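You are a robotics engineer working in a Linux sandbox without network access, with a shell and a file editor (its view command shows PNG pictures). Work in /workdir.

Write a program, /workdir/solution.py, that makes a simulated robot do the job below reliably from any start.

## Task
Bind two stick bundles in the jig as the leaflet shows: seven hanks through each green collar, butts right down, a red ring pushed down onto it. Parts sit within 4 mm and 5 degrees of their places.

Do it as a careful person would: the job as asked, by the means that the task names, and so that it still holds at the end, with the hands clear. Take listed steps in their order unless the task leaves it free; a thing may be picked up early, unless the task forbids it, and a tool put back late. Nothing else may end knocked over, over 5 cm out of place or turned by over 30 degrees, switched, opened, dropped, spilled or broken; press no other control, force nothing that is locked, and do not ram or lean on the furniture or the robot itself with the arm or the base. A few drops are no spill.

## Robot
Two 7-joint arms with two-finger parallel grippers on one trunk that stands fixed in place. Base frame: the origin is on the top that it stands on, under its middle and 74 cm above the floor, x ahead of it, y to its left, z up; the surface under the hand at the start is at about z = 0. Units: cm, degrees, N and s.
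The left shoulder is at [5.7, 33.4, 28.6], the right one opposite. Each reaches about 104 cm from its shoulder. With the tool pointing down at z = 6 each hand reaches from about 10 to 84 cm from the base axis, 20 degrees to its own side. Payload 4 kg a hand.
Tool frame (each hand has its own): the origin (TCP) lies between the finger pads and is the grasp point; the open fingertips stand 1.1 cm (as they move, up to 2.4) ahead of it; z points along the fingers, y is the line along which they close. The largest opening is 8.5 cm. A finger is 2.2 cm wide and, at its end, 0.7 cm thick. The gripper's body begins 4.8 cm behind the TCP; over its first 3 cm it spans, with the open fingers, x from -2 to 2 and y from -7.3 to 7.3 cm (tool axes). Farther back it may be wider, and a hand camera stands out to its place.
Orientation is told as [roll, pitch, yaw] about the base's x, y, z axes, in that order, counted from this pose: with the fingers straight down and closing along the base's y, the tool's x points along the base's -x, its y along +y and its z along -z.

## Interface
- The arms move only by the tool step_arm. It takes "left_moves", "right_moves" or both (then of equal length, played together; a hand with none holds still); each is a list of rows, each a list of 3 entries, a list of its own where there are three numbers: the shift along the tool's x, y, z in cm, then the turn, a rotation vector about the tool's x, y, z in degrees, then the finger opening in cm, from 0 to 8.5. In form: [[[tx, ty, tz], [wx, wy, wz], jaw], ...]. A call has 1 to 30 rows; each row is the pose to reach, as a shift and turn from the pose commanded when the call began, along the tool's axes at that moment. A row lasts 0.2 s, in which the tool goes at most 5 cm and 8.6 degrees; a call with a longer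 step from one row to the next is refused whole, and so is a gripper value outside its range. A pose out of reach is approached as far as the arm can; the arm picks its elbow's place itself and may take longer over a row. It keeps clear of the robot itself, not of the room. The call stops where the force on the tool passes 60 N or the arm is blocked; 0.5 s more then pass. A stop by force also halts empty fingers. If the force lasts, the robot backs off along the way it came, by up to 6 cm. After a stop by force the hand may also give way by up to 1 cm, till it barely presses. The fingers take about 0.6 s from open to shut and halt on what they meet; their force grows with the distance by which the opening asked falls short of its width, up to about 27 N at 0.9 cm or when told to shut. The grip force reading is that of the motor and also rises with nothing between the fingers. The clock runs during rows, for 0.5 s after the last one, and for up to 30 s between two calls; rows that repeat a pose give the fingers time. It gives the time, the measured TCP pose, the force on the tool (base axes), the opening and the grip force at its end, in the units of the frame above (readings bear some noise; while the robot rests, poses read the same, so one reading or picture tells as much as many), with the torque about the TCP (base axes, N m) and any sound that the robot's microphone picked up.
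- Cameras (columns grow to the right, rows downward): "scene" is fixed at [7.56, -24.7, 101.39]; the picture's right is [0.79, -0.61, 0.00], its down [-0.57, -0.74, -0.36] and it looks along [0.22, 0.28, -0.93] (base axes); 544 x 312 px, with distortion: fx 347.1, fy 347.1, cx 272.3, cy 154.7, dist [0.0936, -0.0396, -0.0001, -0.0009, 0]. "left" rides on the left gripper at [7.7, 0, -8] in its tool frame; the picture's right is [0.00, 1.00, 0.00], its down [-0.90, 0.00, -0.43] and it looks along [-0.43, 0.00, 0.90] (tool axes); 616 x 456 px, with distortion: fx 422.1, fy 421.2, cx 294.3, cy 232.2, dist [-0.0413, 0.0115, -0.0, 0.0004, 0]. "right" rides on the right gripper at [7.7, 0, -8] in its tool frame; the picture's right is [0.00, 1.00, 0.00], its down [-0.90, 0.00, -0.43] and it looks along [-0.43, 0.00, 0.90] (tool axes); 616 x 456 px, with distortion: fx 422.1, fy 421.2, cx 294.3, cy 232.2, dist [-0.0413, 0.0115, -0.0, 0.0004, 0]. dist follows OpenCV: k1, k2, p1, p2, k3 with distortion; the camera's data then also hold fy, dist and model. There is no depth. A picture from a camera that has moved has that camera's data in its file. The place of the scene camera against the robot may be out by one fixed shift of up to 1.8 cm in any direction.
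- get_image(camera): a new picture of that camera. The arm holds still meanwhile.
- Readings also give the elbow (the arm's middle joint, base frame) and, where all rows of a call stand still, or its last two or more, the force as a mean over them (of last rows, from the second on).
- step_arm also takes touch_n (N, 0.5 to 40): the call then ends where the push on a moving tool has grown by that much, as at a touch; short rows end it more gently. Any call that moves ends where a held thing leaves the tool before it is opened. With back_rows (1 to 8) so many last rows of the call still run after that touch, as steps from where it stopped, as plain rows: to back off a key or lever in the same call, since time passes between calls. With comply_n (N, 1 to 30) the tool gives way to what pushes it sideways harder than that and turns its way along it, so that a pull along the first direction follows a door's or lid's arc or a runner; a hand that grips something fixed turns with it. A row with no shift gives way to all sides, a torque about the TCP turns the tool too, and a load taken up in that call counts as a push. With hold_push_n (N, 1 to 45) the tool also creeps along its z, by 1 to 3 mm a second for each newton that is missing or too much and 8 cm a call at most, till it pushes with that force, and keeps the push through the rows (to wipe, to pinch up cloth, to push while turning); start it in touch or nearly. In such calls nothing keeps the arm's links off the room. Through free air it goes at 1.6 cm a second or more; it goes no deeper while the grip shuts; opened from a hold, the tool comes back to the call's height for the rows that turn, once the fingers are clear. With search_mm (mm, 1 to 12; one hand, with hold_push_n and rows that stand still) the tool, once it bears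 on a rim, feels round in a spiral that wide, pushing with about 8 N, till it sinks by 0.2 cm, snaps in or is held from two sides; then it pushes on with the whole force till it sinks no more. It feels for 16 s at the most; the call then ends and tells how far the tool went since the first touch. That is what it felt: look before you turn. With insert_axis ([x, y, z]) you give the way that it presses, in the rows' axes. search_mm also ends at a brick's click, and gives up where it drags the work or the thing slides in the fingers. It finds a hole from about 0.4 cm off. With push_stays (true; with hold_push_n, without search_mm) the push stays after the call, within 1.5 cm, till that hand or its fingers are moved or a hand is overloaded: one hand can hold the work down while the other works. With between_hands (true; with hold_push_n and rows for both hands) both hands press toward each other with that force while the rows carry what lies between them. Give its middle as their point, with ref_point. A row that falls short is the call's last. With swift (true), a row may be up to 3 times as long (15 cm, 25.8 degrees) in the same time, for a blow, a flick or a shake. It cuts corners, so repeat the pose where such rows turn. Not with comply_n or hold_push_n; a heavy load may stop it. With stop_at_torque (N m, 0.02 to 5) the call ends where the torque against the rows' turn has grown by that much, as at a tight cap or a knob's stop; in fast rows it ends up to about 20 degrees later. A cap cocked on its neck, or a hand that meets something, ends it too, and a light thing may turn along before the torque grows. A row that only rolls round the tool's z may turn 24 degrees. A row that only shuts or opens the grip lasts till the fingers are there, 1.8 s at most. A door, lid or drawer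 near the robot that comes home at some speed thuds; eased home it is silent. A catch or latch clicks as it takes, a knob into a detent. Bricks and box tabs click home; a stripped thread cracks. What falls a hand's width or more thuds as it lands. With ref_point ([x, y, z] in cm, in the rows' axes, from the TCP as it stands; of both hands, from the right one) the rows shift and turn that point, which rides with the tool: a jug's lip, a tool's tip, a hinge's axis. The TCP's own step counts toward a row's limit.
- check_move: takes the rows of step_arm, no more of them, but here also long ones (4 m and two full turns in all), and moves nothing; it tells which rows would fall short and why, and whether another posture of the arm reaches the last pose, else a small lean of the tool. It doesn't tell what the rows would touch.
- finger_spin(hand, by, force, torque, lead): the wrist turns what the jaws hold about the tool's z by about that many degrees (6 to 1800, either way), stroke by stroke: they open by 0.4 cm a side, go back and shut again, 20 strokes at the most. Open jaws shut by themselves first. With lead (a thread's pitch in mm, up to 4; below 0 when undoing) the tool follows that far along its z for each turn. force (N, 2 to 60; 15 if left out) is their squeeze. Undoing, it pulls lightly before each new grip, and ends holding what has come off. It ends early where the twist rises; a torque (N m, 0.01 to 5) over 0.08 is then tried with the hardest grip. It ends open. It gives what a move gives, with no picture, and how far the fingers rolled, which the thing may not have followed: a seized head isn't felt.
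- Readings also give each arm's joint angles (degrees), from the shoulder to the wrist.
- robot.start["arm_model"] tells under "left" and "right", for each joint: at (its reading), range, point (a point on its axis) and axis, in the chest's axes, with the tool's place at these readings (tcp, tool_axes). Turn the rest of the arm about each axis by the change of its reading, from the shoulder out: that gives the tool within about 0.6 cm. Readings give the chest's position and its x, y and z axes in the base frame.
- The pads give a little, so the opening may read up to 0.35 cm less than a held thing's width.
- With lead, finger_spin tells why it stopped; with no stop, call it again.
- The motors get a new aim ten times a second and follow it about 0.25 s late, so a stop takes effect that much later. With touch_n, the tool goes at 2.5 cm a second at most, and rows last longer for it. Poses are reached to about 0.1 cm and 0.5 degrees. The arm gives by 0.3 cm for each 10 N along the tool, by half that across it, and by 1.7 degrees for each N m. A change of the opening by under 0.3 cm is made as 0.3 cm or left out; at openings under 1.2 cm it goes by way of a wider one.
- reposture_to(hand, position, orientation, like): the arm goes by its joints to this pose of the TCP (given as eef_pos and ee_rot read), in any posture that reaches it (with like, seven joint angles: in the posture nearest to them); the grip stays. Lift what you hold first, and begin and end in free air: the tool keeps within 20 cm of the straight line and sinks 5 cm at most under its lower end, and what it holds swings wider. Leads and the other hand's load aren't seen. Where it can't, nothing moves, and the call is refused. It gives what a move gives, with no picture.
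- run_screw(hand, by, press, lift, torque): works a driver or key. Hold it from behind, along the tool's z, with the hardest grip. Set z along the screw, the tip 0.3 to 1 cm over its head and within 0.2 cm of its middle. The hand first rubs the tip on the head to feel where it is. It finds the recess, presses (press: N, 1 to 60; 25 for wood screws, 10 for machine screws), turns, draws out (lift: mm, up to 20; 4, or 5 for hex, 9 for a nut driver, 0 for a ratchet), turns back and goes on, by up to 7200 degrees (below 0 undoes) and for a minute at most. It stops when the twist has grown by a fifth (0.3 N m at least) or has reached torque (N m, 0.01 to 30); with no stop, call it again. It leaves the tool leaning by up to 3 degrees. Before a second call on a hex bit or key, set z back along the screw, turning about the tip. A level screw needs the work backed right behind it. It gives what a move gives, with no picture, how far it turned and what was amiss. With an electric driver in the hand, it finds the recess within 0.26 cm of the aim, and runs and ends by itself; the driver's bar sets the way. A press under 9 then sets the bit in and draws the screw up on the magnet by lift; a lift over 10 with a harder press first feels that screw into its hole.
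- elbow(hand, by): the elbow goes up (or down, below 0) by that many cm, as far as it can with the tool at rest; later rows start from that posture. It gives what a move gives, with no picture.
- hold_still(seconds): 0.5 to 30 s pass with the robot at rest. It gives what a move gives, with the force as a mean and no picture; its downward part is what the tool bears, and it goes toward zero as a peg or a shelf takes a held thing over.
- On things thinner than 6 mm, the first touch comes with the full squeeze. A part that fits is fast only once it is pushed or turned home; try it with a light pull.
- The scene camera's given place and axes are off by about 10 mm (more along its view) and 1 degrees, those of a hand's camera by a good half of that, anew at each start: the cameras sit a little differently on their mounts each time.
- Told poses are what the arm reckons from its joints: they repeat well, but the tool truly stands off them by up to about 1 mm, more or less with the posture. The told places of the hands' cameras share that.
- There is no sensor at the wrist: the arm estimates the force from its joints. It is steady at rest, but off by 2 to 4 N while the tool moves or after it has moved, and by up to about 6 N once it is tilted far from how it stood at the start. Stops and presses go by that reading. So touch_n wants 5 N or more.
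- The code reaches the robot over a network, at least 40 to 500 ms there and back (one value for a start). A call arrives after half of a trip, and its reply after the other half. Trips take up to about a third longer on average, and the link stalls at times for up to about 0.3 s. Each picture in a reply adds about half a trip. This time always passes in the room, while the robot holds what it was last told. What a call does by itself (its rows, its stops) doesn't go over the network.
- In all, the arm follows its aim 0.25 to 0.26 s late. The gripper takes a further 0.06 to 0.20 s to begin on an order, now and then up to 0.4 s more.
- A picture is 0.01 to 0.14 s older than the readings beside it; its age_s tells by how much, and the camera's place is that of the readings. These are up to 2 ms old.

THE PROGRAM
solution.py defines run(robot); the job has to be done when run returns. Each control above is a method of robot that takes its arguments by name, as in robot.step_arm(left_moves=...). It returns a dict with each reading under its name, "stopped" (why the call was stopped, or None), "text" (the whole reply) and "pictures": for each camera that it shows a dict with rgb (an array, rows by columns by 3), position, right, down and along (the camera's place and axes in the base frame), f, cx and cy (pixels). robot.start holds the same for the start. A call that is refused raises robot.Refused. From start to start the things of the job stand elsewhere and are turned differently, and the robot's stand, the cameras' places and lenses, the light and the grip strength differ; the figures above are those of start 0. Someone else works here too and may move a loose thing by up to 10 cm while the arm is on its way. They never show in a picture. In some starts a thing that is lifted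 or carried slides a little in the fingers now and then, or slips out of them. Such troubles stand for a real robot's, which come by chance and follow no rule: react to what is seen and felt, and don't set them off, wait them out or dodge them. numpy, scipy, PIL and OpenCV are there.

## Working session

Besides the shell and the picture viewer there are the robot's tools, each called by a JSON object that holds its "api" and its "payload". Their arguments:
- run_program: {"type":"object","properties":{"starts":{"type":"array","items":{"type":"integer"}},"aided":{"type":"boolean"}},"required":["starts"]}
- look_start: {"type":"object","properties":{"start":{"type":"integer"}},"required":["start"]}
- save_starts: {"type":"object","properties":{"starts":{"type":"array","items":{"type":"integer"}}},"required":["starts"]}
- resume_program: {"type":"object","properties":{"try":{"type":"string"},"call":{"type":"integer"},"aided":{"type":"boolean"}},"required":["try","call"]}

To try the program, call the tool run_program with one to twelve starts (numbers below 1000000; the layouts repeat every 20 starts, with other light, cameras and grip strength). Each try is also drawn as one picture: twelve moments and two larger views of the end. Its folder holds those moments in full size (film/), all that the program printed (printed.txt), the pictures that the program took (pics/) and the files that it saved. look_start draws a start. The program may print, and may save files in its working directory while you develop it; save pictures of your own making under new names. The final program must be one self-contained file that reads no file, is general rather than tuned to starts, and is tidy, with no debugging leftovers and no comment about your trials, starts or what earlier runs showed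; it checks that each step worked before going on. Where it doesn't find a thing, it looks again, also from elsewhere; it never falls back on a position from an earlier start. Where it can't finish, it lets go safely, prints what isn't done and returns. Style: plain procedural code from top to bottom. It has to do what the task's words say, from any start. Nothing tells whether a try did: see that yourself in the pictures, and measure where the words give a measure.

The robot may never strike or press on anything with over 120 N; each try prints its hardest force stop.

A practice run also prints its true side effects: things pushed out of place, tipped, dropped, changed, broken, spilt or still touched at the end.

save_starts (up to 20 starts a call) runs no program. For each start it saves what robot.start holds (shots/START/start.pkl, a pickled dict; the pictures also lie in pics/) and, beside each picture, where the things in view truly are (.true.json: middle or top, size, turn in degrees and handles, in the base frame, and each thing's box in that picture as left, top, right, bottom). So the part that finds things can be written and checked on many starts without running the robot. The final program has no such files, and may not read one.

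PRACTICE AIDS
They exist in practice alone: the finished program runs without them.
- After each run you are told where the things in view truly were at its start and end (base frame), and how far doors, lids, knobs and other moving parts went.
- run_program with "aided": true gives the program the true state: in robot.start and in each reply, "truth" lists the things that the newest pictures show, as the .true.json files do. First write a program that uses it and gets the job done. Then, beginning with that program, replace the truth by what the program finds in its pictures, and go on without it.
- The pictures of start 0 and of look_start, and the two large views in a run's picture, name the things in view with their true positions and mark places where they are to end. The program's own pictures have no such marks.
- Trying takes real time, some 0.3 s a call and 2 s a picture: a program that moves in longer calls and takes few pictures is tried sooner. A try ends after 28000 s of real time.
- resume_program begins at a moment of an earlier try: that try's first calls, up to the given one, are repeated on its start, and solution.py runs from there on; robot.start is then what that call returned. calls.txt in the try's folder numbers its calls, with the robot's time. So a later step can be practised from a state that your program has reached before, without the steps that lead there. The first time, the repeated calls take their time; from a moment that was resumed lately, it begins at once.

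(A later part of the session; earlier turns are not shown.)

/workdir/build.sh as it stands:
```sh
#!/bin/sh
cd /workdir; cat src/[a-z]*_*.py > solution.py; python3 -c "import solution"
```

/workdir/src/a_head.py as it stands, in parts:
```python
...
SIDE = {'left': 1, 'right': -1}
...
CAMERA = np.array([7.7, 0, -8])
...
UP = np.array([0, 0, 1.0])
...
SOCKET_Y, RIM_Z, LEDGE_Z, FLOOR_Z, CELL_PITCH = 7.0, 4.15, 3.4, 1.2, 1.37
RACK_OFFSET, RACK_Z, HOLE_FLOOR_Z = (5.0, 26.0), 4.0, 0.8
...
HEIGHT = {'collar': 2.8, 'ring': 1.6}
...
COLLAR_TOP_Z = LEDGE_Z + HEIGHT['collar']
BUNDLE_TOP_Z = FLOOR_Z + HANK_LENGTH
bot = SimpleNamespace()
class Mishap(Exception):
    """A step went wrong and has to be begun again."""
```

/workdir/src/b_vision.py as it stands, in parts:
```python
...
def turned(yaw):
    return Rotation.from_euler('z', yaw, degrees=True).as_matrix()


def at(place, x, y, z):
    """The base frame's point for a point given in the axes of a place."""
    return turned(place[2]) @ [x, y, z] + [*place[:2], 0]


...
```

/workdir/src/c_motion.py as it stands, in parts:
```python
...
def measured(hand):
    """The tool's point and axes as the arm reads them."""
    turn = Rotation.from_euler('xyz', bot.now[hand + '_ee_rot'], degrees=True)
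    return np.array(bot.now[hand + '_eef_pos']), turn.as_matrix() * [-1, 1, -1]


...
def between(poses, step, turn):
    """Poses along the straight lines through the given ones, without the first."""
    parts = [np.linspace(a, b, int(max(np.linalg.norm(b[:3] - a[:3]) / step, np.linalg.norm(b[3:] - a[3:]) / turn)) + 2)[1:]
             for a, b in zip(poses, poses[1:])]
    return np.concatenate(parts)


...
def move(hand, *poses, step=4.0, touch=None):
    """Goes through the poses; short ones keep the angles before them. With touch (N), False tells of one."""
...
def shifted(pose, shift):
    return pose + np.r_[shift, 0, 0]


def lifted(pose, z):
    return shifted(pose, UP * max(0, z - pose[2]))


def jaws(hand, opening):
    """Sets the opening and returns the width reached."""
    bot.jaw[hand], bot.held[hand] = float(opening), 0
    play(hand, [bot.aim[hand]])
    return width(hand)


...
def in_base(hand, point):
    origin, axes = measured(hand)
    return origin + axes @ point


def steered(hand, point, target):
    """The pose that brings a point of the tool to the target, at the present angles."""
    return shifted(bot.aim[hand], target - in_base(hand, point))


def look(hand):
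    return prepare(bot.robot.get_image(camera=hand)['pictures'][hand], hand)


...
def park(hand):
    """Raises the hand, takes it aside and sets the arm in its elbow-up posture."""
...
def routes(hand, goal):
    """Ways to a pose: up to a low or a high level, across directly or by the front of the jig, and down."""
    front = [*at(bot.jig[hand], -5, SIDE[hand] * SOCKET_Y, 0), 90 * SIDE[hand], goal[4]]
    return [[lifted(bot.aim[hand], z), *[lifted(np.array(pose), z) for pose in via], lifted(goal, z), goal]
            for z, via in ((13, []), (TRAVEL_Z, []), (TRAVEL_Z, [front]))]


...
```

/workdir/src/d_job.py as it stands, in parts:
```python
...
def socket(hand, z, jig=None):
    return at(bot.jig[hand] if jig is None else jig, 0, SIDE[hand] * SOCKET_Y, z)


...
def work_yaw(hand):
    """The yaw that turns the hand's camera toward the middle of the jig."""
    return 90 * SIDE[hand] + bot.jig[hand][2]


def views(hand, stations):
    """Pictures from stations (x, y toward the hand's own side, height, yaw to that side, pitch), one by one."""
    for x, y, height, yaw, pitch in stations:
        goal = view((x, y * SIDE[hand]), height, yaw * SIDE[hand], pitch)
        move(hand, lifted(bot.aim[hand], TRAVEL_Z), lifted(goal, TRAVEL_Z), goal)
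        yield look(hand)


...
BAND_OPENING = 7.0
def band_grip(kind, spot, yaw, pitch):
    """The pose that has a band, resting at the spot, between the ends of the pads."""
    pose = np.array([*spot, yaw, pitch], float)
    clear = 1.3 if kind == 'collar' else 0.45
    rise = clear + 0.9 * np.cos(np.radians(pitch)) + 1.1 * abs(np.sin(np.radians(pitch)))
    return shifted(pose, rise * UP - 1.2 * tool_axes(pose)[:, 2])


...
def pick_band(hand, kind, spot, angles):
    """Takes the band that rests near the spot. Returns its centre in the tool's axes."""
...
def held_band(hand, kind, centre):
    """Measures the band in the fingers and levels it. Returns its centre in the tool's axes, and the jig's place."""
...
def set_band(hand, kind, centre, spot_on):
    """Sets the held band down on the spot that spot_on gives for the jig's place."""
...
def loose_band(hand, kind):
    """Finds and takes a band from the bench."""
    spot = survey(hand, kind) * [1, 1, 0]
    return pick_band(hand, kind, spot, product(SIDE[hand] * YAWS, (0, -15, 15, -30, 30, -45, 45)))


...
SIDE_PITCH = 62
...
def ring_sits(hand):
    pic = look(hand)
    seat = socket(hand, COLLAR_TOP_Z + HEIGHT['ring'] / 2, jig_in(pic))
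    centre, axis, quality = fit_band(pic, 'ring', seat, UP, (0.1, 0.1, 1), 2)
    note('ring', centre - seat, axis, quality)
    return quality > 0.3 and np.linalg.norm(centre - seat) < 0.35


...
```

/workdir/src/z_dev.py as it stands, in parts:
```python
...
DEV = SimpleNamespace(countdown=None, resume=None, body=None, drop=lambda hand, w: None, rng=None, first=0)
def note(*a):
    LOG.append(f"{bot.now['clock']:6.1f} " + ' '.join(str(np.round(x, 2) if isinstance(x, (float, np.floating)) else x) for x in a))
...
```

```bash
cd /workdir; cat src/c_motion.py
```

```text
# ---------------------------------------------------------------- moving

def tool_axes(pose):
    pose = np.asarray(pose, float)
    return Rotation.from_euler('yz', pose[..., [4, 3]], degrees=True).as_matrix() * [-1, 1, -1]


def measured(hand):
    """The tool's point and axes as the arm reads them."""
    turn = Rotation.from_euler('xyz', bot.now[hand + '_ee_rot'], degrees=True)
    return np.array(bot.now[hand + '_eef_pos']), turn.as_matrix() * [-1, 1, -1]


def width(hand):
    return bot.now[hand + '_gripper_width']


def between(poses, step, turn):
    """Poses along the straight lines through the given ones, without the first."""
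    parts = [np.linspace(a, b, int(max(np.linalg.norm(b[:3] - a[:3]) / step, np.linalg.norm(b[3:] - a[3:]) / turn)) + 2)[1:]
             for a, b in zip(poses, poses[1:])]
    return np.concatenate(parts)


def play(hand, way, **until):
    """One call of the arm along the way. Keeps track of the commanded pose; tells whether it got there."""
    point, axes = bot.sent[hand]
    rows = [[((pose[:3] - point) @ axes).tolist(),
             Rotation.from_matrix(axes.T @ tool_axes(pose)).as_rotvec(degrees=True).tolist(), bot.jaw[hand]]
            for pose in way]
    bot.now = bot.robot.step_arm(**{hand + '_moves': rows}, **until)
    reached = way[-1]
    if bot.now['stopped']:
        line = between([bot.aim[hand], *way], 0.05, 0.2)
        point, axes = measured(hand)
        off = np.linalg.norm(line[:, :3] - point, axis=1) + 5 * np.linalg.norm(tool_axes(line) - axes, axis=(1, 2))
        reached = line[off.argmin()]
    bot.aim[hand], bot.sent[hand] = reached, (reached[:3], tool_axes(reached))
    return not bot.now['stopped']


def move(hand, *poses, step=4.0, touch=None):
    """Goes through the poses; short ones keep the angles before them. With touch (N), False tells of one."""
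    full = [bot.aim[hand]]
    for pose in poses:
        full.append(np.array([*pose, *full[-1][len(pose):]], float))
    way = between(full, step, 7.5)
    for first in range(0, len(way), 30):
        arrived = play(hand, way[first:first + 30], **({'touch_n': touch} if touch else {}))
        if bot.held[hand] and width(hand) < 0.5 * bot.held[hand]:
            bot.held[hand] = 0
            raise Mishap('the part slipped out of the fingers')
        if not arrived and touch:
            return False
        if not arrived:
            raise Mishap(bot.now['stopped'])
    if not touch and astray(hand):
        bot.sent[hand] = measured(hand)
        play(hand, way[-1:])
        if astray(hand):
            bot.sent[hand] = measured(hand)
            raise Mishap('the arm did not reach its pose')
    return True


def astray(hand):
    point, axes = measured(hand)
    turn = Rotation.from_matrix(axes.T @ bot.sent[hand][1]).magnitude()
    return np.linalg.norm(point - bot.sent[hand][0]) > 0.3 or np.degrees(turn) > 1.0


def shifted(pose, shift):
    return pose + np.r_[shift, 0, 0]


def lifted(pose, z):
    return shifted(pose, UP * max(0, z - pose[2]))


def jaws(hand, opening):
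    """Sets the opening and returns the width reached."""
    bot.jaw[hand], bot.held[hand] = float(opening), 0
    play(hand, [bot.aim[hand]])
    return width(hand)


def grasp(hand, least, most):
    """Shuts the fingers on a part whose width has to lie between least and most."""
    opening = bot.jaw[hand]
    if not least < jaws(hand, 0) < most:
        jaws(hand, opening)
        raise Mishap('the fingers did not close on the part')
    bot.held[hand] = width(hand)


def in_tool(hand, point):
    origin, axes = measured(hand)
    return (point - origin) @ axes


def in_base(hand, point):
    origin, axes = measured(hand)
    return origin + axes @ point


def steered(hand, point, target):
    """The pose that brings a point of the tool to the target, at the present angles."""
    return shifted(bot.aim[hand], target - in_base(hand, point))


def look(hand):
    return prepare(bot.robot.get_image(camera=hand)['pictures'][hand], hand)


def view(target, height, yaw, pitch):
    """The pose in which the camera looks at a spot of the table from a height."""
    axes = tool_axes([0, 0, 0, yaw, pitch])
    along = axes @ [-np.sin(np.radians(CAMERA_TILT)), 0, np.cos(np.radians(CAMERA_TILT))]
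    return np.array([*([*target[:2], 0] + along * height / along[2] - axes @ CAMERA), yaw, pitch])


def park(hand):
    """Raises the hand, takes it aside and sets the arm in its elbow-up posture."""
    home = np.array([38, 42 * SIDE[hand], 44, 90 * SIDE[hand], 0.0])
    move(hand, lifted(bot.aim[hand], home[2]))
    bot.now = bot.robot.reposture_to(hand=hand, position=home[:3].tolist(), orientation=[0, 0, home[3]],
                                     like=[-16, 3, 0, 80, 0, 98, 106])
    bot.aim[hand], bot.sent[hand] = home, (home[:3], tool_axes(home))


def take_turn(hand):
    """Clears the work area for a hand."""
    if bot.working == OTHER[hand]:
        park(OTHER[hand])
    bot.working = hand


# ---------------------------------------------------------------- keeping clear of things

def rod(a, b, radius):
    """A rod as a row of balls (x, y, z, radius)."""
    points = np.linspace(a, b, int(np.linalg.norm(np.subtract(a, b)) / radius) + 2)
    return np.column_stack([points, np.full(len(points), radius)])


HAND = np.concatenate([[(0, 0, -8, 3.0), (-4, 0, -10.2, 2.6), (7.9, 0, -10, 2.2), (0, 0, -WRIST, 5.5)],
                       rod((0, 0, -12), (0, 0, -27), 3.9)]
                      + [[(0, 4.1 * s, 0.5, 1.2), (0, 5 * s, -2.8, 2.0), (0, 5.2 * s, -7, 2.2), (5.8, 2.6 * s, -15.5, 2.6)]
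                         for s in (-1, 1)])
ROBOT = np.concatenate([rod((0, 0, 0), (0, 0, 3), 5.8), rod((4.5, 0, 10), (-8, 0, 10), 3.5),
                        rod((1, 0, 10), (-13, 0, 66), 2.6)] + [rod((6, y, 0), (6, y, 29), 5.5) for y in (-33, 33)])


def obstacles(hand, spot):
    """What the hand has to keep clear of when it works on something that rests at the spot."""
    jig = bot.jig[hand]
    things = [rod(at(jig, x, -12, 0), at(jig, x, 12, 0), 1.3) for x in (-3, 3)]
    for side, s in SIDE.items():
        things += [rod(at(jig, 0, s * SOCKET_Y, 2), at(jig, 0, s * SOCKET_Y, 24.5 if bot.cells[side] else 3), 3.2)]
        things += [rod(at(bot.rack[side], x, -7.5, 1.6), at(bot.rack[side], x, 7.5, 1.6), 2.5) for x in (-2.3, 2.3)]
        things += [rod(hole(side, i), hole(side, i) + [1.2, 0, 24.5], 1.4) for i in bot.holes[side]]
    things += [[(*centre[:2], 0.8, 2.6)] for centres in bot.bands.values() for centre in centres]
    things = np.concatenate(things)
    matter = (np.linalg.norm(things[:, :2] - spot[:2], axis=1) > 2.2) & (things[:, 2] + things[:, 3] > spot[2] + 0.8)
    y = 33 * SIDE[OTHER[hand]]
    return np.concatenate([things[matter], ROBOT, rod((6, y, 29), (8, y, 70), 5.5)])


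def margins(hand, poses, things):
    """How far, at the worst of the poses, the arm keeps from things and from the ends of its joints."""
    axes, shoulder = tool_axes(poses), np.array([6, 33 * SIDE[hand], 28.6])
    wrist = poses[:, :3] - WRIST * axes[:, :, 2]
    span = np.linalg.norm(wrist - shoulder, axis=1, keepdims=True)
    out = (wrist - shoulder) / span
    normal = np.cross(UP, out) / np.linalg.norm(out[:, :2], axis=1, keepdims=True)
    cosine = np.clip((UPPER_ARM ** 2 + span ** 2 - FOREARM ** 2) / (2 * UPPER_ARM * span), -1, 1)
    elbow = shoulder + UPPER_ARM * (cosine * out + np.sqrt(1 - cosine ** 2) * np.cross(out, normal))
    hinge = np.cross(wrist - elbow, axes[:, :, 2])

    def angle(a, b):
        return np.degrees(np.arctan2(np.linalg.norm(np.cross(a, b), axis=1), (a * b).sum(1)))

    bend = angle(wrist - elbow, axes[:, :, 2])
    joints = [span - 25, 70.5 - span, (bend - 10) / 4, (118 - bend) / 4,
              (130 - angle(hinge, normal)) / 4, (165 - angle(hinge, -axes[:, :, 1])) / 4]
    balls = np.concatenate([poses[:, None, :3] + HAND[:, :3] @ axes.transpose(0, 2, 1),
                            np.linspace(wrist, elbow, 6, axis=1)[:, 1:]], 1).reshape(-1, 3)
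    radii = np.tile(np.r_[HAND[:, 3], [5.0] * 5], len(poses))
    distance, nearest = KDTree(things[:, :3]).query(balls, 6)
    ahead = (balls - [*bot.jig[hand][:2], 0]) @ turned(bot.jig[hand][2])
    leaflet = np.maximum(0.87 * (10.5 - ahead[:, 0]) + 0.5 * ahead[:, 2], ahead[:, 2] - 28)
    return np.array([((distance - things[nearest, 3]).min(1) - radii).min(), (leaflet - radii).min(),
                     *map(np.min, joints)])


def routes(hand, goal):
    """Ways to a pose: up to a low or a high level, across directly or by the front of the jig, and down."""
    front = [*at(bot.jig[hand], -5, SIDE[hand] * SOCKET_Y, 0), 90 * SIDE[hand], goal[4]]
    return [[lifted(bot.aim[hand], z), *[lifted(np.array(pose), z) for pose in via], lifted(goal, z), goal]
            for z, via in ((13, []), (TRAVEL_Z, []), (TRAVEL_Z, [front]))]


def best_way(hand, spot, ways):
    """Of several ways to work at a spot, the one that keeps clearest with the plainest pose."""
    things, scored = obstacles(hand, spot), []
    for way in ways:
        gaps = margins(hand, between([bot.aim[hand], *way], 3, 12), things)
        yaw, pitch = way[-1][3:]
        cost = (np.maximum(2.5 - gaps, 0) ** 2).sum() + abs(pitch) / 30 + abs(yaw - 90 * SIDE[hand]) / 200
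        scored.append((gaps.min() < -0.3, cost + way[-2][2] / 50 + len(way) / 4, gaps, way))
    blocked, cost, gaps, way = min(scored, key=lambda entry: entry[:2])
    note('way', hand, spot, len(way), way[-2][2], way[-1], cost, gaps)
    if blocked:
        raise Mishap('there is no clear way to the part')
    return way
```

```bash
cd /workdir; cat src/d_job.py; cat src/z_dev.py src/zz_test.py
```

```text
# ---------------------------------------------------------------- getting to know the bench

def socket(hand, z, jig=None):
    return at(bot.jig[hand] if jig is None else jig, 0, SIDE[hand] * SOCKET_Y, z)


def hole(hand, index):
    x, y = HOLES[index]
    return at(bot.rack[hand], x, SIDE[hand] * y, HOLE_FLOOR_Z)


def work_yaw(hand):
    """The yaw that turns the hand's camera toward the middle of the jig."""
    return 90 * SIDE[hand] + bot.jig[hand][2]


def views(hand, stations):
    """Pictures from stations (x, y toward the hand's own side, height, yaw to that side, pitch), one by one."""
    for x, y, height, yaw, pitch in stations:
        goal = view((x, y * SIDE[hand]), height, yaw * SIDE[hand], pitch)
        move(hand, lifted(bot.aim[hand], TRAVEL_Z), lifted(goal, TRAVEL_Z), goal)
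        yield look(hand)


OVERVIEW = [(27, 2, 55, 90, CAMERA_TILT), (27, 30, 55, 90, CAMERA_TILT), (16, 14, 52, 120, 15), (38, 14, 52, 90, 15)]


def learn_jig(hand):
    """Finds the jig and calibrates the hand's camera on it."""
    bot.mount[hand] = np.zeros(6)
    jig = next((place for place in map(find_jig, views(hand, OVERVIEW)) if place is not None), None)
    if jig is None:
        raise Mishap('the jig was not found')
    x, y = jig[0], jig[1] * SIDE[hand]
    pics = list(views(hand, [(x, y + 2, 42, 20, 20), (x + 10, y + 2, 41, 90, 18), (x - 8, y + 2, 41, 90, 18),
                             (x, y + 5, 41, 170, 5), (x, y + 9, 40, 90, 0), (x, y + 5, 22, 90, 0)]))
    bot.jig[hand] = calibrate(hand, pics, jig)
    if bot.jig[hand] is None:
        raise Mishap('the views of the jig do not agree')


def learn_rack(hand):
    near = at(bot.jig[hand], RACK_OFFSET[0], SIDE[hand] * RACK_OFFSET[1], 0) + [0, 0, bot.jig[hand][2]]
    x, y = near[0], near[1] * SIDE[hand]
    for pic in views(hand, [(x - 2, y - 2, 43, 90, 10), (x - 6, y, 48, 90, 20), (x + 5, y - 4, 48, 90, 15)]):
        bot.rack[hand] = find_rack(pic, near)
        if bot.rack[hand] is not None:
            return
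    raise Mishap('the rack was not found')


def note_bands(pic):
    """Adds the loose bands in a picture to those known, in place of older sightings of them."""
    for kind, known in bot.bands.items():
        for centre, _, quality in sorted(find_bands(pic, kind), key=lambda band: band[2]):
            on_jig = min(np.linalg.norm(centre - at(bot.jig[pic.hand], 0, y, centre[2])) for y in (-SOCKET_Y, SOCKET_Y))
            if quality > 0.55 and on_jig > 5:
                known[:] = [old for old in known if np.linalg.norm(old - centre) > 4] + [centre]


def survey(hand, kind):
    """Looks over the bench until the loose bands of a kind are found; returns the one most to the hand's side."""
    bot.bands = {name: [] for name in HEIGHT}
    for count, pic in enumerate(views(hand, OVERVIEW), 1):
        note_bands(pic)
        if count > 1 and len(bot.bands[kind]) >= sum((kind, side) not in bot.done for side in SIDE):
            break
    if not bot.bands[kind]:
        raise Mishap(f'no loose {kind} was found')
    return max(bot.bands[kind], key=lambda centre: centre[1] * SIDE[hand])


def jig_in(pic):
    """The jig's place as this very picture has it, so that the errors of the arm's posture drop out."""
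    place = refine(pic, JIG, bot.jig[pic.hand])
    return bot.jig[pic.hand] if place is None else place


# ---------------------------------------------------------------- handling bands

YAWS = np.arange(-60, 301, 15)
BAND_OPENING = 7.0


def band_grip(kind, spot, yaw, pitch):
    """The pose that has a band, resting at the spot, between the ends of the pads."""
    pose = np.array([*spot, yaw, pitch], float)
    clear = 1.3 if kind == 'collar' else 0.45
    rise = clear + 0.9 * np.cos(np.radians(pitch)) + 1.1 * abs(np.sin(np.radians(pitch)))
    return shifted(pose, rise * UP - 1.2 * tool_axes(pose)[:, 2])


def ways_to_band(hand, kind, spot, angles, height):
    """Ways to a band's spot at each (yaw, pitch), with a last stop at a height above it."""
    grips = [band_grip(kind, spot, *pair) for pair in angles]
    return [[*way, grip] for grip in grips
            for way in routes(hand, shifted(grip, (height - 5) * UP - 5 * tool_axes(grip)[:, 2]))]


def pick_band(hand, kind, spot, angles):
    """Takes the band that rests near the spot. Returns its centre in the tool's axes."""
    *way, grip = best_way(hand, spot, ways_to_band(hand, kind, spot, angles, 9))
    jaws(hand, BAND_OPENING)
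    move(hand, *way)
    seen = [centre for centre, _, quality in find_bands(look(hand), kind, spot[2])
            if quality > 0.5 and np.linalg.norm((centre - spot)[:2]) < 2.5]
    if not seen:
        raise Mishap(f'the {kind} is no longer where it was')
    grip = shifted(grip, (seen[0] - spot) * [1, 1, 0])
    move(hand, shifted(grip, 3.5 * UP))
    if not move(hand, grip, step=0.5, touch=8):
        raise Mishap(f'the fingers met something beside the {kind}')
    grasp(hand, 4.3, 5.2)
    bot.bands[kind] = [centre for centre in bot.bands[kind] if np.linalg.norm((centre - spot)[:2]) > 2]
    return in_tool(hand, seen[0])


def held_band(hand, kind, centre):
    """Measures the band in the fingers and levels it. Returns its centre in the tool's axes, and the jig's place."""
    pic = look(hand)
    seen, axis, quality = fit_band(pic, kind, in_base(hand, centre), UP, (0.5, 0.5, 0.5), 8)
    centre, jig, (x, _, z) = in_tool(hand, seen), jig_in(pic), axis @ measured(hand)[1]
    pitch = np.degrees(np.arctan2(x, -z))
    note('held', kind, centre, pitch - bot.aim[hand][4], quality)
    if quality < 0.45:
        raise Mishap(f'the {kind} could not be made out in the fingers')
    if abs(pitch - bot.aim[hand][4]) > 3:
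        move(hand, [*bot.aim[hand][:4], pitch])
    return centre, jig


def let_go(hand):
    """Opens the fingers and draws them back from a band."""
    jaws(hand, BAND_OPENING)
    move(hand, shifted(bot.aim[hand], 2 * UP - 5 * tool_axes(bot.aim[hand])[:, 2]))


def set_band(hand, kind, centre, spot_on):
    """Sets the held band down on the spot that spot_on gives for the jig's place."""
    spot = spot_on(bot.jig[hand])
    angles = product(SIDE[hand] * YAWS, [bot.aim[hand][4]])
    move(hand, *best_way(hand, spot, ways_to_band(hand, kind, spot, angles, 11))[:-1])
    for _ in range(3):
        hover = bot.aim[hand]
        centre, jig = held_band(hand, kind, centre)
        rest = spot_on(jig) + UP * HEIGHT[kind] / 2
        move(hand, steered(hand, centre, rest + 3.0 * UP))
        move(hand, steered(hand, centre, rest + 1.4 * UP), step=0.5, touch=6)
        move(hand, steered(hand, centre, rest - 0.6 * UP), step=0.12, touch=6)
        note('set', kind, in_base(hand, centre) - rest, bot.now['stopped'] is not None)
        if in_base(hand, centre)[2] < rest[2] + 0.4:
            let_go(hand)
            return
        move(hand, lifted(bot.aim[hand], hover[2]), hover)
    raise Mishap(f'the {kind} would not go down to its place')


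def loose_band(hand, kind):
    """Finds and takes a band from the bench."""
    spot = survey(hand, kind) * [1, 1, 0]
    return pick_band(hand, kind, spot, product(SIDE[hand] * YAWS, (0, -15, 15, -30, 30, -45, 45)))


# ---------------------------------------------------------------- step 1: the collars

def collar_error(hand):
    """How far the collar in the hand's socket is off its middle, seen from straight above; None if there is none."""
    pose = np.array([0, 0, 0, work_yaw(hand), 12])
    pose = shifted(pose, socket(hand, 33) - tool_axes(pose) @ CAMERA)
    move(hand, lifted(bot.aim[hand], pose[2]), pose)
    pic = look(hand)
    middle = socket(hand, LEDGE_Z + HEIGHT['collar'] / 2, jig_in(pic))
    centre, _, quality = fit_band(pic, 'collar', middle, UP, (0.5, 0.5, 0))
    note('collar', centre - middle, quality)
    return centre - middle if quality > 0.45 else None


def centre_collar(hand, error):
    """Takes hold of the collar in its socket and shifts it by its error."""
    grip = band_grip('collar', socket(hand, LEDGE_Z), work_yaw(hand), 0)
    along = tool_axes(grip)[:, 0]
    jaws(hand, BAND_OPENING)
    move(hand, shifted(grip, 12 * UP), shifted(grip, 3 * UP))
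    move(hand, grip, step=0.5, touch=8)
    grasp(hand, 4.3, 5.2)
    start = measured(hand)[0]
    move(hand, shifted(grip, 0.5 * UP))
    move(hand, steered(hand, np.zeros(3), start - along * (error @ along)), step=0.1, touch=6)
    let_go(hand)


def seat_collar(hand):
    if not bot.retry or collar_error(hand) is None:
        set_band(hand, 'collar', loose_band(hand, 'collar'), lambda jig: socket(hand, LEDGE_Z, jig))
    for allowed in (0.12, 0.15, 0.25):
        error = collar_error(hand)
        if error is None:
            break
        if np.linalg.norm(error) < allowed:
            return
        centre_collar(hand, error)
    raise Mishap('the collar does not sit in the middle of its socket')


# ---------------------------------------------------------------- steps 2 and 3: the hanks

CELLS = (None, 90, 30, -30, 150, 210, 270)
HANK_GRIP_Z = 25.2
RELEASE_Z = BUNDLE_TOP_Z + 2.6


def around(hand, jig, bearing, radius):
    """A spot round the hand's socket; bearing 90 is toward the middle of the jig."""
    turn = np.radians(bearing)
    return at(jig, radius * np.cos(turn), SIDE[hand] * (SOCKET_Y - radius * np.sin(turn)), 0)


def take_hank(hand):
    """Draws the nearest hank from the rack and brings it before the socket."""
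    jig, spot = bot.jig[hand], hole(hand, bot.holes[hand][0]) * [1, 1, 0]
    jaws(hand, 4.2)
    move(hand, lifted(bot.aim[hand], 30), [*spot + 30 * UP, work_yaw(hand), 0])
    if not move(hand, spot + HANK_GRIP_Z * UP, step=0.6, touch=7):
        raise Mishap('the fingers met something beside a hank')
    bot.holes[hand].pop(0)
    grasp(hand, 0.7, 1.5)
    move(hand, spot + 33 * UP, step=2)
    move(hand, at(jig, -7.5, SIDE[hand] * 15, 33), around(hand, jig, 180, 7.5) + 33 * UP, step=3)


def held_hank(hand):
    """Measures the hank in the fingers and sets it upright. Returns its butt in the tool's axes, and the jig's place."""
    for _ in range(3):
        pic = look(hand)
        butt, down, clarity = fit_hank(pic, *measured(hand), HANK_GRIP_Z - HOLE_FLOOR_Z)
        if clarity > 3:
            x, _, z = down @ measured(hand)[1]
            butt, pitch = in_tool(hand, butt), -np.degrees(np.arctan2(x, z))
            if abs(pitch - bot.aim[hand][4]) > 1:
                move(hand, [*bot.aim[hand][:4], pitch])
            return butt, jig_in(pic)
        move(hand, shifted(bot.aim[hand], [-1.5, -1.5 * SIDE[hand], 0]))
    raise Mishap('the hank could not be made out in the fingers')


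def set_hank(hand, bearing):
    """Brings the held hank round the bundle, feeds it into its cell and lets it down."""
    radius = 0 if bearing is None else CELL_PITCH - 0.05
    bearing = 180 if bearing is None else 180 - (180 - bearing + 180) % 360 + 180
    for nudge in ((0, 0), (0, 0), (0, 0.15), (0, -0.15), (0.15, 0), (-0.15, 0)):
        stand = bot.aim[hand]
        butt, jig = held_hank(hand)
        cell = around(hand, jig, bearing, radius) + [*nudge, 0]
        spots = [around(hand, jig, b, 4.8) for b in np.linspace(180, bearing, int(abs(bearing - 180)) // 30 + 1)]
        way = [steered(hand, butt, spot + (COLLAR_TOP_Z + 2.4) * UP) for spot in spots + [cell]]
        move(hand, *way, step=1.6)
        low = steered(hand, butt, cell)
        low[2] = RELEASE_Z + 1.1 * abs(np.sin(np.radians(low[4])))
        entered = move(hand, low, step=0.16, touch=6)
        note('hank in', hand, bearing, butt, in_base(hand, butt) - cell, entered, bot.now[hand + '_force'])
        if entered:
            jaws(hand, 2.2)
            if jaws(hand, 0) < 0.3:
                move(hand, lifted(bot.aim[hand], 31))
                return
            bot.held[hand] = width(hand)
            note('hank stayed up', width(hand))
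        move(hand, *way[::-1], stand, step=1.6)
    raise Mishap('a hank would not go into its cell')


def add_hank(hand):
    if not bot.held[hand]:
        if not bot.holes[hand]:
            raise Mishap('the rack is empty')
        take_hank(hand)
    set_hank(hand, CELLS[bot.cells[hand]])
    bot.cells[hand] += 1


# ---------------------------------------------------------------- step 4: the rings

SIDE_PITCH = 62


def gather_tips(hand):
    """Presses the tips of the bundle together from three sides."""
    for turn in (-60, 60, 0):
        jaws(hand, 7.5)
        move(hand, lifted(bot.aim[hand], 30), [*socket(hand, 30), work_yaw(hand) + turn, 0])
        if not move(hand, socket(hand, BUNDLE_TOP_Z - 1), step=0.6, touch=7):
            raise Mishap('the fingers met something beside the bundle')
        jaws(hand, 4.6)
        note('gather', jaws(hand, 3.4), bot.now[hand + '_finger_force'])
    jaws(hand, 7.5)
    move(hand, socket(hand, 31))
    look(hand)


def ring_sits(hand):
    pic = look(hand)
    seat = socket(hand, COLLAR_TOP_Z + HEIGHT['ring'] / 2, jig_in(pic))
    centre, axis, quality = fit_band(pic, 'ring', seat, UP, (0.1, 0.1, 1), 2)
    note('ring', centre - seat, axis, quality)
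    return quality > 0.3 and np.linalg.norm(centre - seat) < 0.35


def fit_ring(hand):
    """Takes a ring from the side, by way of the rack's top, and pushes it down the bundle onto the collar."""
    gather_tips(hand)
    shelf = at(bot.rack[hand], 0, -6.5 * SIDE[hand], RACK_Z)
    set_band(hand, 'ring', loose_band(hand, 'ring'), lambda jig: shelf)
    angles = [(work_yaw(hand) - SIDE[hand] * turn, SIDE_PITCH) for turn in (0, 10, 20, 30)]
    centre = pick_band(hand, 'ring', shelf, angles)
    ways = [routes(hand, band_grip('ring', socket(hand, BUNDLE_TOP_Z + 1.5), *pair))[1]
            + [band_grip('ring', socket(hand, COLLAR_TOP_Z), *pair)] for pair in angles]
    move(hand, *best_way(hand, socket(hand, COLLAR_TOP_Z), ways)[:-1])
    half = HEIGHT['ring'] / 2
    centre, jig = held_band(hand, 'ring', centre)
    move(hand, steered(hand, centre, socket(hand, BUNDLE_TOP_Z + half + 0.4, jig)))
    for z, step, touch in ((BUNDLE_TOP_Z - 3, 0.15, 6), (COLLAR_TOP_Z + 1, 0.7, 12), (COLLAR_TOP_Z - 0.8, 0.1, 10)):
        free = move(hand, steered(hand, centre, socket(hand, z + half, jig)), step=step, touch=touch)
        note('ring down', in_base(hand, centre) - socket(hand, half, jig), free, bot.now[hand + '_force'])
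        look(hand)
        if not free:
            break
    if in_base(hand, centre)[2] > COLLAR_TOP_Z + half + 0.4:
        raise Mishap('the ring would not go down the bundle')
    jaws(hand, BAND_OPENING)
    move(hand, shifted(bot.aim[hand], UP * 0.5 - 9 * tool_axes(bot.aim[hand])[:, 2]))
    if not ring_sits(hand):
        raise Mishap('the ring does not rest on the collar')


# ---------------------------------------------------------------- the job

def attempt(step, hand, tries=4):
    take_turn(hand)
    for count in range(tries):
        bot.retry = count > 0
        try:
            return step(hand)
        except Mishap as mishap:
            note('MISHAP', step.__name__, hand, bot.now['clock'], mishap)
            if count == tries - 1 or bot.held[hand]:
                raise
            if 'slipped' in str(mishap):
                x, y = bot.aim[hand][0], bot.aim[hand][1] * SIDE[hand]
                x = max(x - 4, 24)
                jaws(hand, 8.5)
                list(views(hand, [(x, y, 50, 90, 15), (x + 10, y + 8, 50, 90, 20), (x - 10, y + 8, 50, 90, 20), (x - 10, y - 12, 50, 90, 20), (x + 10, y - 12, 50, 90, 20)]))
                park(hand)
                if step is add_hank:
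                    return


def run(robot):
    bot.robot, bot.now, bot.working, bot.done = robot, robot.start, None, set()
    bot.aim, bot.sent, bot.jaw, bot.mount, bot.jig, bot.rack = {}, {}, {}, {}, {}, {}
    bot.held, bot.cells = dict.fromkeys(SIDE, 0), dict.fromkeys(SIDE, 0)
    bot.holes = {hand: list(range(len(HOLES))) for hand in SIDE}
    bot.bands = {kind: [] for kind in HEIGHT}
    for hand in SIDE:
        _, pitch, yaw = bot.now[hand + '_ee_rot']
        bot.sent[hand], bot.jaw[hand] = measured(hand), 8.5
        bot.aim[hand] = np.array([*bot.sent[hand][0], yaw, pitch])
        move(hand, lifted(bot.aim[hand], 44))
    try:
        for hand in SIDE:
            park(hand)
        for hand in SIDE:
            attempt(learn_jig, hand)
            attempt(learn_rack, hand)
        for hand in ('right', 'left'):
            attempt(seat_collar, hand)
            bot.done.add(('collar', hand))
        for hand in ('left', 'right'):
            attempt(add_hank, hand)
        for hand in ('right', 'left'):
            for _ in range(6):
                attempt(add_hank, hand)
        for hand in ():
            attempt(fit_ring, hand)
            bot.done.add(('ring', hand))
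        park(bot.working)
        print('done')
    except Mishap as mishap:
        print('Not done:', mishap)


import builtins, traceback, pickle, base64, os
np.set_printoptions(precision=2, suppress=True, linewidth=200)
LOG, STATES, SHOTS = [], {}, []
DEV = SimpleNamespace(countdown=None, resume=None, body=None, drop=lambda hand, w: None, rng=None, first=0)
def note(*a):
    LOG.append(f"{bot.now['clock']:6.1f} " + ' '.join(str(np.round(x, 2) if isinstance(x, (float, np.floating)) else x) for x in a))
def snapshot(label=''):
    STATES[bot.robot.n] = pickle.dumps({k: v for k, v in vars(bot).items() if k not in ('robot', 'now')})
    LOG.append(f"       # state {bot.robot.n} {label}")
class Spy:
    def __init__(self, robot): self.robot = robot; self.n = DEV.first
    def __getattr__(self, name):
        f = getattr(self.robot, name)
        if not callable(f) or name == 'Refused': return f
        def call(**k):
            h = k.get('hand') or ('left' if 'left_moves' in k else 'right')
            rows, dropped = k.get(h + '_moves'), False
            if name == 'step_arm' and DEV.countdown is not None and DEV.countdown[0] == h:
                if not bot.held[h]: DEV.countdown = None
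                elif DEV.countdown[1] < len(rows):
                    i = DEV.countdown[1]; DEV.countdown = None; dropped = True
                    k[h + '_moves'] = rows[:i] + [[r[0], r[1], bot.held[h] + 1.0] for r in rows[i:i + 2]]
                else: DEV.countdown = (h, DEV.countdown[1] - len(rows))
            r = f(**k); self.n += 1
            if dropped:
                r = dict(f(**{h + '_moves': [[[0, 0, 0], [0, 0, 0], 0]]})); self.n += 1
                r['stopped'] = 'test drop'; note('EVENT test drop', h, r[h + '_eef_pos'])
            if name == 'get_image':
                LOG.append(f"       #{self.n} pic {k['camera']}")
                SHOTS.append(dict(n=self.n, camera=k['camera'], position=r['pictures'][k['camera']]['position'], truth=r.get('truth'), state=pickle.dumps({k: v for k, v in vars(bot).items() if k not in ('robot', 'now')}), now={k: v for k, v in bot.now.items() if k not in ('pictures', 'truth', 'text', 'arm_model')}))
            elif name != 'check_move':
                heard = [l for l in r['text'].split('\n') if l.startswith('heard')]
                LOG.append(f"       #{self.n} {name[:4]} {h} t{r['clock']} {r[h + '_eef_pos']} {r[h + '_ee_rot']} F{r[h + '_force']} w{r[h + '_gripper_width']} q{np.round(r[h + '_joint angles']).astype(int)} e{np.round(r[h + '_elbow']).astype(int)} {(r['stopped'] or '')[:110]} {heard or ''}")
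            return r
        return call
real_grasp = grasp
def grasp(hand, *a, **k):
    real_grasp(hand, *a, **k)
    rows = DEV.drop(hand, bot.held[hand])
    DEV.countdown = None if rows is None else (hand, int(rows))
real_attempt = attempt
def attempt(step, *a, **k):
    snapshot(f'{step.__name__} {a}')
    return real_attempt(step, *a, **k)
real_run = run
def run(robot):
    DEV.rng = np.random.default_rng(int(abs(sum(robot.start['left_eef_pos']) + robot.start['pictures']['scene']['rgb'].sum() if 'scene' in robot.start.get('pictures', {}) else 1)))
    try:
        if DEV.resume:
            vars(bot).update(pickle.loads(base64.b64decode(DEV.resume)))
            bot.robot, bot.now = Spy(robot), robot.start
            DEV.body()
        else:
            real_run(Spy(robot))
    except Exception:
        LOG.append(traceback.format_exc()); print(traceback.format_exc()[-400:])
    finally:
        open('log.txt', 'w').write('\n'.join(LOG) + '\n')
        pickle.dump(STATES, open('states.pkl', 'wb')); pickle.dump(SHOTS, open('shots.pkl', 'wb'))
DEV.drop = lambda hand, w: DEV.rng.choice([1, 2, 3, 4, 5, 6, 7, 8, 9, 10, 11, 12, 14, 16, 18]) if w < 2 and DEV.rng.random() < 0.4 else None
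```

```bash
cd /workdir; cat scratch/off.py scratch/v.py scratch/ev.sh scratch/drops.py; ls runs | tail -40; nproc; free -g
```

```text
import glob, json, sys, cv2, numpy as np
np.set_printoptions(precision=2, suppress=True, linewidth=200)
def note(*a): print(*[np.round(x,2) if isinstance(x,(float,np.floating)) else x for x in a])
for f in sorted(glob.glob('/workdir/src/[a-y]_*.py')): exec(compile(open(f).read(), f, 'exec'))
bot.mount={'left':np.zeros(6),'right':np.zeros(6)}
def load(f):
    d=json.load(open(f[:-4]+'.json')); d['rgb']=cv2.imread(f)[:,:,::-1].copy()
    p=prepare(d,'left' if 'left' in f.split('/')[-1] else 'right'); p.name=f; return p
def files(run,hand=''): return [f for f in sorted(glob.glob(f'/workdir/runs/{run}/pics/*{hand}.png'),key=lambda f:int(f.split('/')[-1].split('_')[0])) if '/000_' not in f]
def overlay(p,X,sc=2,col=(0,255,0),im=None):
    if im is None: im=cv2.resize(p.shot['rgb'][:,:,::-1],None,fx=sc,fy=sc,interpolation=cv2.INTER_CUBIC)
    U=X if np.iscomplexobj(X) else project(p,np.reshape(X,(-1,3)))
    for u in np.ravel(U):
        if abs(u)<3000: cv2.circle(im,(int(((u.real+.5)*sc-.5)*16),int(((u.imag+.5)*sc-.5)*16)),14,col,-1,cv2.LINE_AA,4)
    return im
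def sheet(ims,cols,out='/workdir/scratch/a.png'):
    H=max(i.shape[0] for i in ims);W=max(i.shape[1] for i in ims)
    ims=[cv2.copyMakeBorder(i,0,H-i.shape[0],0,W-i.shape[1],0) for i in ims]
    while len(ims)%cols: ims.append(np.zeros_like(ims[0]))
    cv2.imwrite(out,np.vstack([np.hstack(ims[i:i+cols]) for i in range(0,len(ims),cols)]))
import sys, cv2, numpy as np
# usage: v.py out scale cols file[:x0,y0,x1,y1] ...
out, sc, cols = sys.argv[1], float(sys.argv[2]), int(sys.argv[3])
ims=[]
for a in sys.argv[4:]:
    f,*c=a.split(':')
    im=cv2.imread(f)
    if c:
        x0,y0,x1,y1=map(int,c[0].split(',')); im=im[y0:y1,x0:x1]
    im=cv2.resize(im,None,fx=sc,fy=sc,interpolation=cv2.INTER_CUBIC)
    cv2.putText(im,f.split('/')[-1][:-4],(4,14),0,0.5,(0,255,255),1)
    ims.append(im)
H=max(i.shape[0] for i in ims);W=max(i.shape[1] for i in ims)
ims=[cv2.copyMakeBorder(i,0,H-i.shape[0],0,W-i.shape[1],0) for i in ims]
while len(ims)%cols: ims.append(np.zeros_like(ims[0]))
cv2.imwrite(out,np.vstack([np.hstack(ims[i:i+cols]) for i in range(0,len(ims),cols)]))
#!/bin/sh
# unusual events in the logs of a run
for d in /workdir/runs/$1*; do echo "== $(basename $d)"; grep -v '^ *#' $d/log.txt | python3 -c "
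import sys,re
for l in sys.stdin:
    w=l.split()
    if len(w)<2: continue
    n=[float(x) for x in re.findall(r'-?\d+\.?\d*',l)]
    show=False
    if 'MISHAP' in l or 'Error' in l or 'File' in l or 'EVENT' in l: show=True
    elif w[1]=='hank' and w[2]=='in': show='False' in l
    elif w[1]=='hank' and w[2]=='stayed': show=True
    elif w[1]=='hank': show=abs(n[1])>.5 or abs(n[2])>.5 or abs(n[4])>.4 or min(n[-2:])<8
    elif w[1]=='collar': show=max(abs(n[1]),abs(n[2]))>.12
    elif w[1]=='ring': show=True
    elif w[1]=='held': show=abs(n[4])>3 or n[5]<.8
    if show: print(l.rstrip()[:170])
"; done
import pickle,re
exec(open('/workdir/scratch/off.py').read())
def events(pattern):
    """(run, hand, place, [pics], state, truth)"""
    for d in sorted(glob.glob(f'/workdir/runs/{pattern}')):
        shots=pickle.load(open(d+'/shots.pkl','rb')); log=open(d+'/log.txt').read().split('\n')
        fs=[f for f in files(d.split('/')[-1]) if 'scene' not in f]
        pos={f:json.load(open(f[:-4]+'.json'))['position'] for f in fs}
        assert len(fs)==len(shots),(len(fs),len(shots))
        for s,f in zip(shots,fs): s['file']=f
        n=0
        for l in log:
            m=re.match(r' +#(\d+) ',l)
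            if m: n=int(m.group(1))
            if 'MISHAP add_hank' in l and 'slipped' in l:
                ss=[s for s in shots if s['n']>n][:5]
                yield d.split('/')[-1],ss
002_start1
003_start1
004_start1
005_start1
006_start1
007_start1
008_start0
008_start2
008_start6
008_start9
009_start11
009_start12
009_start13
009_start17
009_start18
009_start3
009_start4
009_start5
010_start3
011_start3
012_start1
012_start3
013_start100
013_start102
013_start104
013_start105
013_start106
013_start107
013_start108
013_start109
014_start110
014_start111
014_start112
014_start113
014_start114
014_start115
2
               total        used        free      shared  buff/cache   available
Mem:               3           0           3           0           0           3
Swap:              0           0           0
```

View /workdir/start0/pics/000_scene.png

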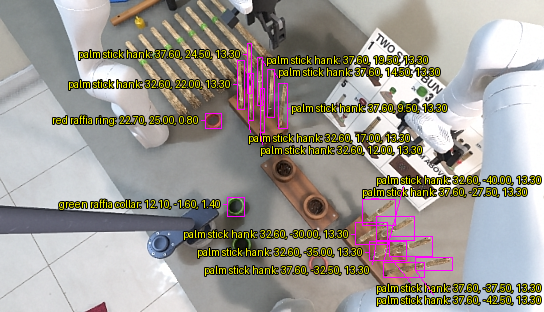

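```bash
cd /workdir; cp -r src scratch/src_v1; rm src/zz_test.py
python3 - <<'E'
import re
def sub(f,pairs):
    s=open(f).read()
    for a,b in pairs:
        assert s.count(a)==1,(f,a,s.count(a))
        s=s.replace(a,b)
    open(f,'w').write(s)
sub('src/c_motion.py',[
("""def tool_axes(pose):
    pose = np.asarray(pose, float)
    return Rotation.from_euler('yz', pose[..., [4, 3]], degrees=True).as_matrix() * [-1, 1, -1]
""","""def posed(point, yaw, pitch=0.0, roll=0.0):
    return np.array([*point, yaw, pitch, roll], float)


def pointing(point, yaw, direction):
    \"\"\"The pose with the fingers along a direction.\"\"\"
    x, y, z = direction @ turned(yaw)
    return posed(point, yaw, np.degrees(np.arctan2(-x, -z)), np.degrees(np.arcsin(y)))


def tool_axes(pose):
    return Rotation.from_euler('xyz', pose[..., [5, 4, 3]], degrees=True).as_matrix() * [-1, 1, -1]
"""),
("""    parts = [np.linspace(a, b, int(max(np.linalg.norm(b[:3] - a[:3]) / step, np.linalg.norm(b[3:] - a[3:]) / turn)) + 2)[1:]
             for a, b in zip(poses, poses[1:])]
    return np.concatenate(parts)
""","""    rows = [max(np.linalg.norm(change[:3]) / step, abs(change[3:]).sum() / turn) for change in np.diff(poses, axis=0)]
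    return np.concatenate([np.linspace(a, b, int(count) + 2)[1:] for a, b, count in zip(poses, poses[1:], rows)])


def rows_for(hand, way):
    point, axes = bot.sent[hand]
    return {hand + '_moves': [[((pose[:3] - point) @ axes).tolist(),
                               Rotation.from_matrix(axes.T @ tool_axes(pose)).as_rotvec(degrees=True).tolist(),
                               bot.jaw[hand]] for pose in way]}
"""),
("""    point, axes = bot.sent[hand]
    rows = [[((pose[:3] - point) @ axes).tolist(),
             Rotation.from_matrix(axes.T @ tool_axes(pose)).as_rotvec(degrees=True).tolist(), bot.jaw[hand]]
            for pose in way]
    bot.now = bot.robot.step_arm(**{hand + '_moves': rows}, **until)
""","""    bot.now = bot.robot.step_arm(**rows_for(hand, way), **until)
"""),
("way = between(full, step, 7.5)","way = between(full, step, 8)"),
("return pose + np.r_[shift, 0, 0]","return pose + posed(shift, 0)"),
("""    axes = tool_axes([0, 0, 0, yaw, pitch])""","""    axes = tool_axes(posed((0, 0, 0), yaw, pitch))"""),
("""    return np.array([*([*target[:2], 0] + along * height / along[2] - axes @ CAMERA), yaw, pitch])""",
 """    return posed([*target[:2], 0] + along * height / along[2] - axes @ CAMERA, yaw, pitch)"""),
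("home = np.array([38, 42 * SIDE[hand], 44, 90 * SIDE[hand], 0.0])","home = posed((38, 42 * SIDE[hand], 44), 90 * SIDE[hand])"),
("""    front = [*at(bot.jig[hand], -5, SIDE[hand] * SOCKET_Y, 0), 90 * SIDE[hand], goal[4]]
    return [[lifted(bot.aim[hand], z), *[lifted(np.array(pose), z) for pose in via], lifted(goal, z), goal]""",
"""    front = posed(at(bot.jig[hand], -5, SIDE[hand] * SOCKET_Y, 0), 90 * SIDE[hand], goal[4])
    return [[lifted(bot.aim[hand], z), *[lifted(pose, z) for pose in via], lifted(goal, z), goal]"""),
("""        yaw, pitch = way[-1][3:]
        cost = (np.maximum(2.5 - gaps, 0) ** 2).sum() + abs(pitch) / 30 + abs(yaw - 90 * SIDE[hand]) / 200
        scored.append((gaps.min() < -0.3, cost + way[-2][2] / 50 + len(way) / 4, gaps, way))
    blocked, cost, gaps, way = min(scored, key=lambda entry: entry[:2])
    note('way', hand, spot, len(way), way[-2][2], way[-1], cost, gaps)
    if blocked:
        raise Mishap('there is no clear way to the part')
    return way
""","""        yaw, pitch, roll = way[-1][3:]
        cost = (np.maximum(2.5 - gaps, 0) ** 2).sum() + np.hypot(pitch, roll) / 30 + abs(yaw - 90 * SIDE[hand]) / 100
        if gaps[:-1].min() > -0.3:
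            scored.append((cost + way[-2][2] / 50 + len(way) / 4, gaps, way))
    for cost, gaps, way in sorted(scored, key=lambda entry: entry[0])[:12]:
        note('way', hand, spot, len(way), way[-2][2], way[-1], cost, gaps)
        if reachable(hand, way):
            return way
    raise Mishap('there is no clear way to the part')
"""),
("""def best_way(""","""def reachable(hand, way):
    reply = bot.robot.check_move(**rows_for(hand, between([bot.aim[hand], *way], 40, 90)))
    note('check', {k: v for k, v in reply.items() if k != 'pictures'})
    return True


def best_way("""),
])
sub('src/d_job.py',[
("pose = np.array([*spot, yaw, pitch], float)","pose = posed(spot, yaw, pitch)"),
("pose = np.array([0, 0, 0, work_yaw(hand), 12])","pose = posed((0, 0, 0), work_yaw(hand), 12)"),
("bot.aim[hand] = np.array([*bot.sent[hand][0], yaw, pitch])","bot.aim[hand] = posed(bot.sent[hand][0], yaw, pitch, roll)"),
("_, pitch, yaw = bot.now","roll, pitch, yaw = bot.now"),
("for hand in ():","for hand in ('left', 'right'):"),
("CELLS = (None, 90, 30, -30, 150, 210, 270)","CELLS = (None, 30, 330, 90, 270, 150, 210)"),
("CELL_PITCH - 0.05","CELL_PITCH - 0.08"),
("""            if 'slipped' in str(mishap):
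                x, y = bot.aim[hand][0], bot.aim[hand][1] * SIDE[hand]
                x = max(x - 4, 24)
                jaws(hand, 8.5)
                list(views(hand, [(x, y, 50, 90, 15), (x + 10, y + 8, 50, 90, 20), (x - 10, y + 8, 50, 90, 20), (x - 10, y - 12, 50, 90, 20), (x + 10, y - 12, 50, 90, 20)]))
                park(hand)
                if step is add_hank:
                    return
""",""),
])
s=open('src/d_job.py').read()
a=s.index('def fit_ring'); b=s.index('# ---------------------------------------------------------------- the job')
s=s[:a]+'''def ring_pose(hand, centre, level, target, tilt=0.0):
    """The pose that has the held ring's centre at the target, its far side tilted down from level."""
    pose = posed(target, bot.aim[hand][3], level - tilt)
    error = measured(hand)[0] - bot.aim[hand][:3]
    return shifted(pose, -tool_axes(pose) @ centre - error)


def thread_ring(hand, centre, jig, nudge=(0, 0), tilt=15, swing=0.4):
    """Hooks the tilted ring behind the far tips, draws them in and lowers it over the near ones."""
    level, tips = bot.aim[hand][4], socket(hand, BUNDLE_TOP_Z + HEIGHT['ring'] / 2, jig)
    far = -turned(bot.aim[hand][3])[:, 0]
    tips = tips + nudge[0] * far + nudge[1] * np.cross(UP, far)
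    way = [ring_pose(hand, centre, level, tips + out * far + up * UP, share * tilt)
           for out, up, share in ((swing, 1.2, 1), (swing, 0, 1), (-swing, -0.1, 1), (-swing, -0.9, 1), (0, -1.8, 0), (0, -3, 0))]
    move(hand, way[0])
    free = move(hand, *way[1:], step=0.15, touch=6)
    note('thread', tilt, swing, nudge, free, in_base(hand, centre) - tips, bot.now[hand + '_force'])
    if not free:
        look(hand)
        move(hand, lifted(bot.aim[hand], way[0][2]), ring_pose(hand, centre, level, tips + 2.5 * UP))
    return free


def fit_ring(hand):
    """Takes a ring from the side, by way of the rack's top, and pushes it down the bundle onto the collar."""
    shelf = at(bot.rack[hand], 0, -6.5 * SIDE[hand], RACK_Z)
    set_band(hand, 'ring', loose_band(hand, 'ring'), lambda jig: shelf)
    angles = [(work_yaw(hand) - SIDE[hand] * turn, SIDE_PITCH) for turn in (0, 10, 20, 30)]
    centre = pick_band(hand, 'ring', shelf, angles)
    ways = [routes(hand, band_grip('ring', socket(hand, BUNDLE_TOP_Z + 1.5), *pair))[1]
            + [band_grip('ring', socket(hand, COLLAR_TOP_Z), *pair)] for pair in angles]
    move(hand, *best_way(hand, socket(hand, COLLAR_TOP_Z), ways)[:-1])
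    half = HEIGHT['ring'] / 2
    for trial in range(12):
        centre, jig = held_band(hand, 'ring', centre)
        level = bot.aim[hand][4]
        if thread_ring(hand, centre, jig, *(((0, 0), 0, 0) if trial % 3 == 1 else ())):
            angle = DEV.rng.random() * 6.3
            off = np.array([np.cos(angle), np.sin(angle), 0]) * 0.5
            move(hand, shifted(bot.aim[hand], off), shifted(bot.aim[hand], -off), shifted(bot.aim[hand], -off + 5.5 * UP), step=0.5, touch=10)
            move(hand, ring_pose(hand, centre, level, socket(hand, BUNDLE_TOP_Z + 3.3, jig)))
    for nudge in ((0, 0), (0, 0), (0, 0.2), (0, -0.2)):
        centre, jig = held_band(hand, 'ring', centre)
        if thread_ring(hand, centre, jig, nudge):
            break
    for z, step, touch in ((COLLAR_TOP_Z + 1, 0.7, 12), (COLLAR_TOP_Z - 0.8, 0.1, 10)):
        free = move(hand, steered(hand, centre, socket(hand, z + half, jig)), step=step, touch=touch)
        note('ring down', in_base(hand, centre) - socket(hand, half, jig), free, bot.now[hand + '_force'])
        if not free:
            break
    if in_base(hand, centre)[2] > COLLAR_TOP_Z + half + 0.4:
        raise Mishap('the ring would not go down the bundle')
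    jaws(hand, BAND_OPENING)
    move(hand, shifted(bot.aim[hand], UP * 0.5 - 9 * tool_axes(bot.aim[hand])[:, 2]))
    if not ring_sits(hand):
        raise Mishap('the ring does not rest on the collar')


'''+s[b:]
open('src/d_job.py','w').write(s)
E
./build.sh; grep -n "bearing = 180" src/d_job.py
```

```text
251:    bearing = 180 if bearing is None else 180 - (180 - bearing + 180) % 360 + 180
```

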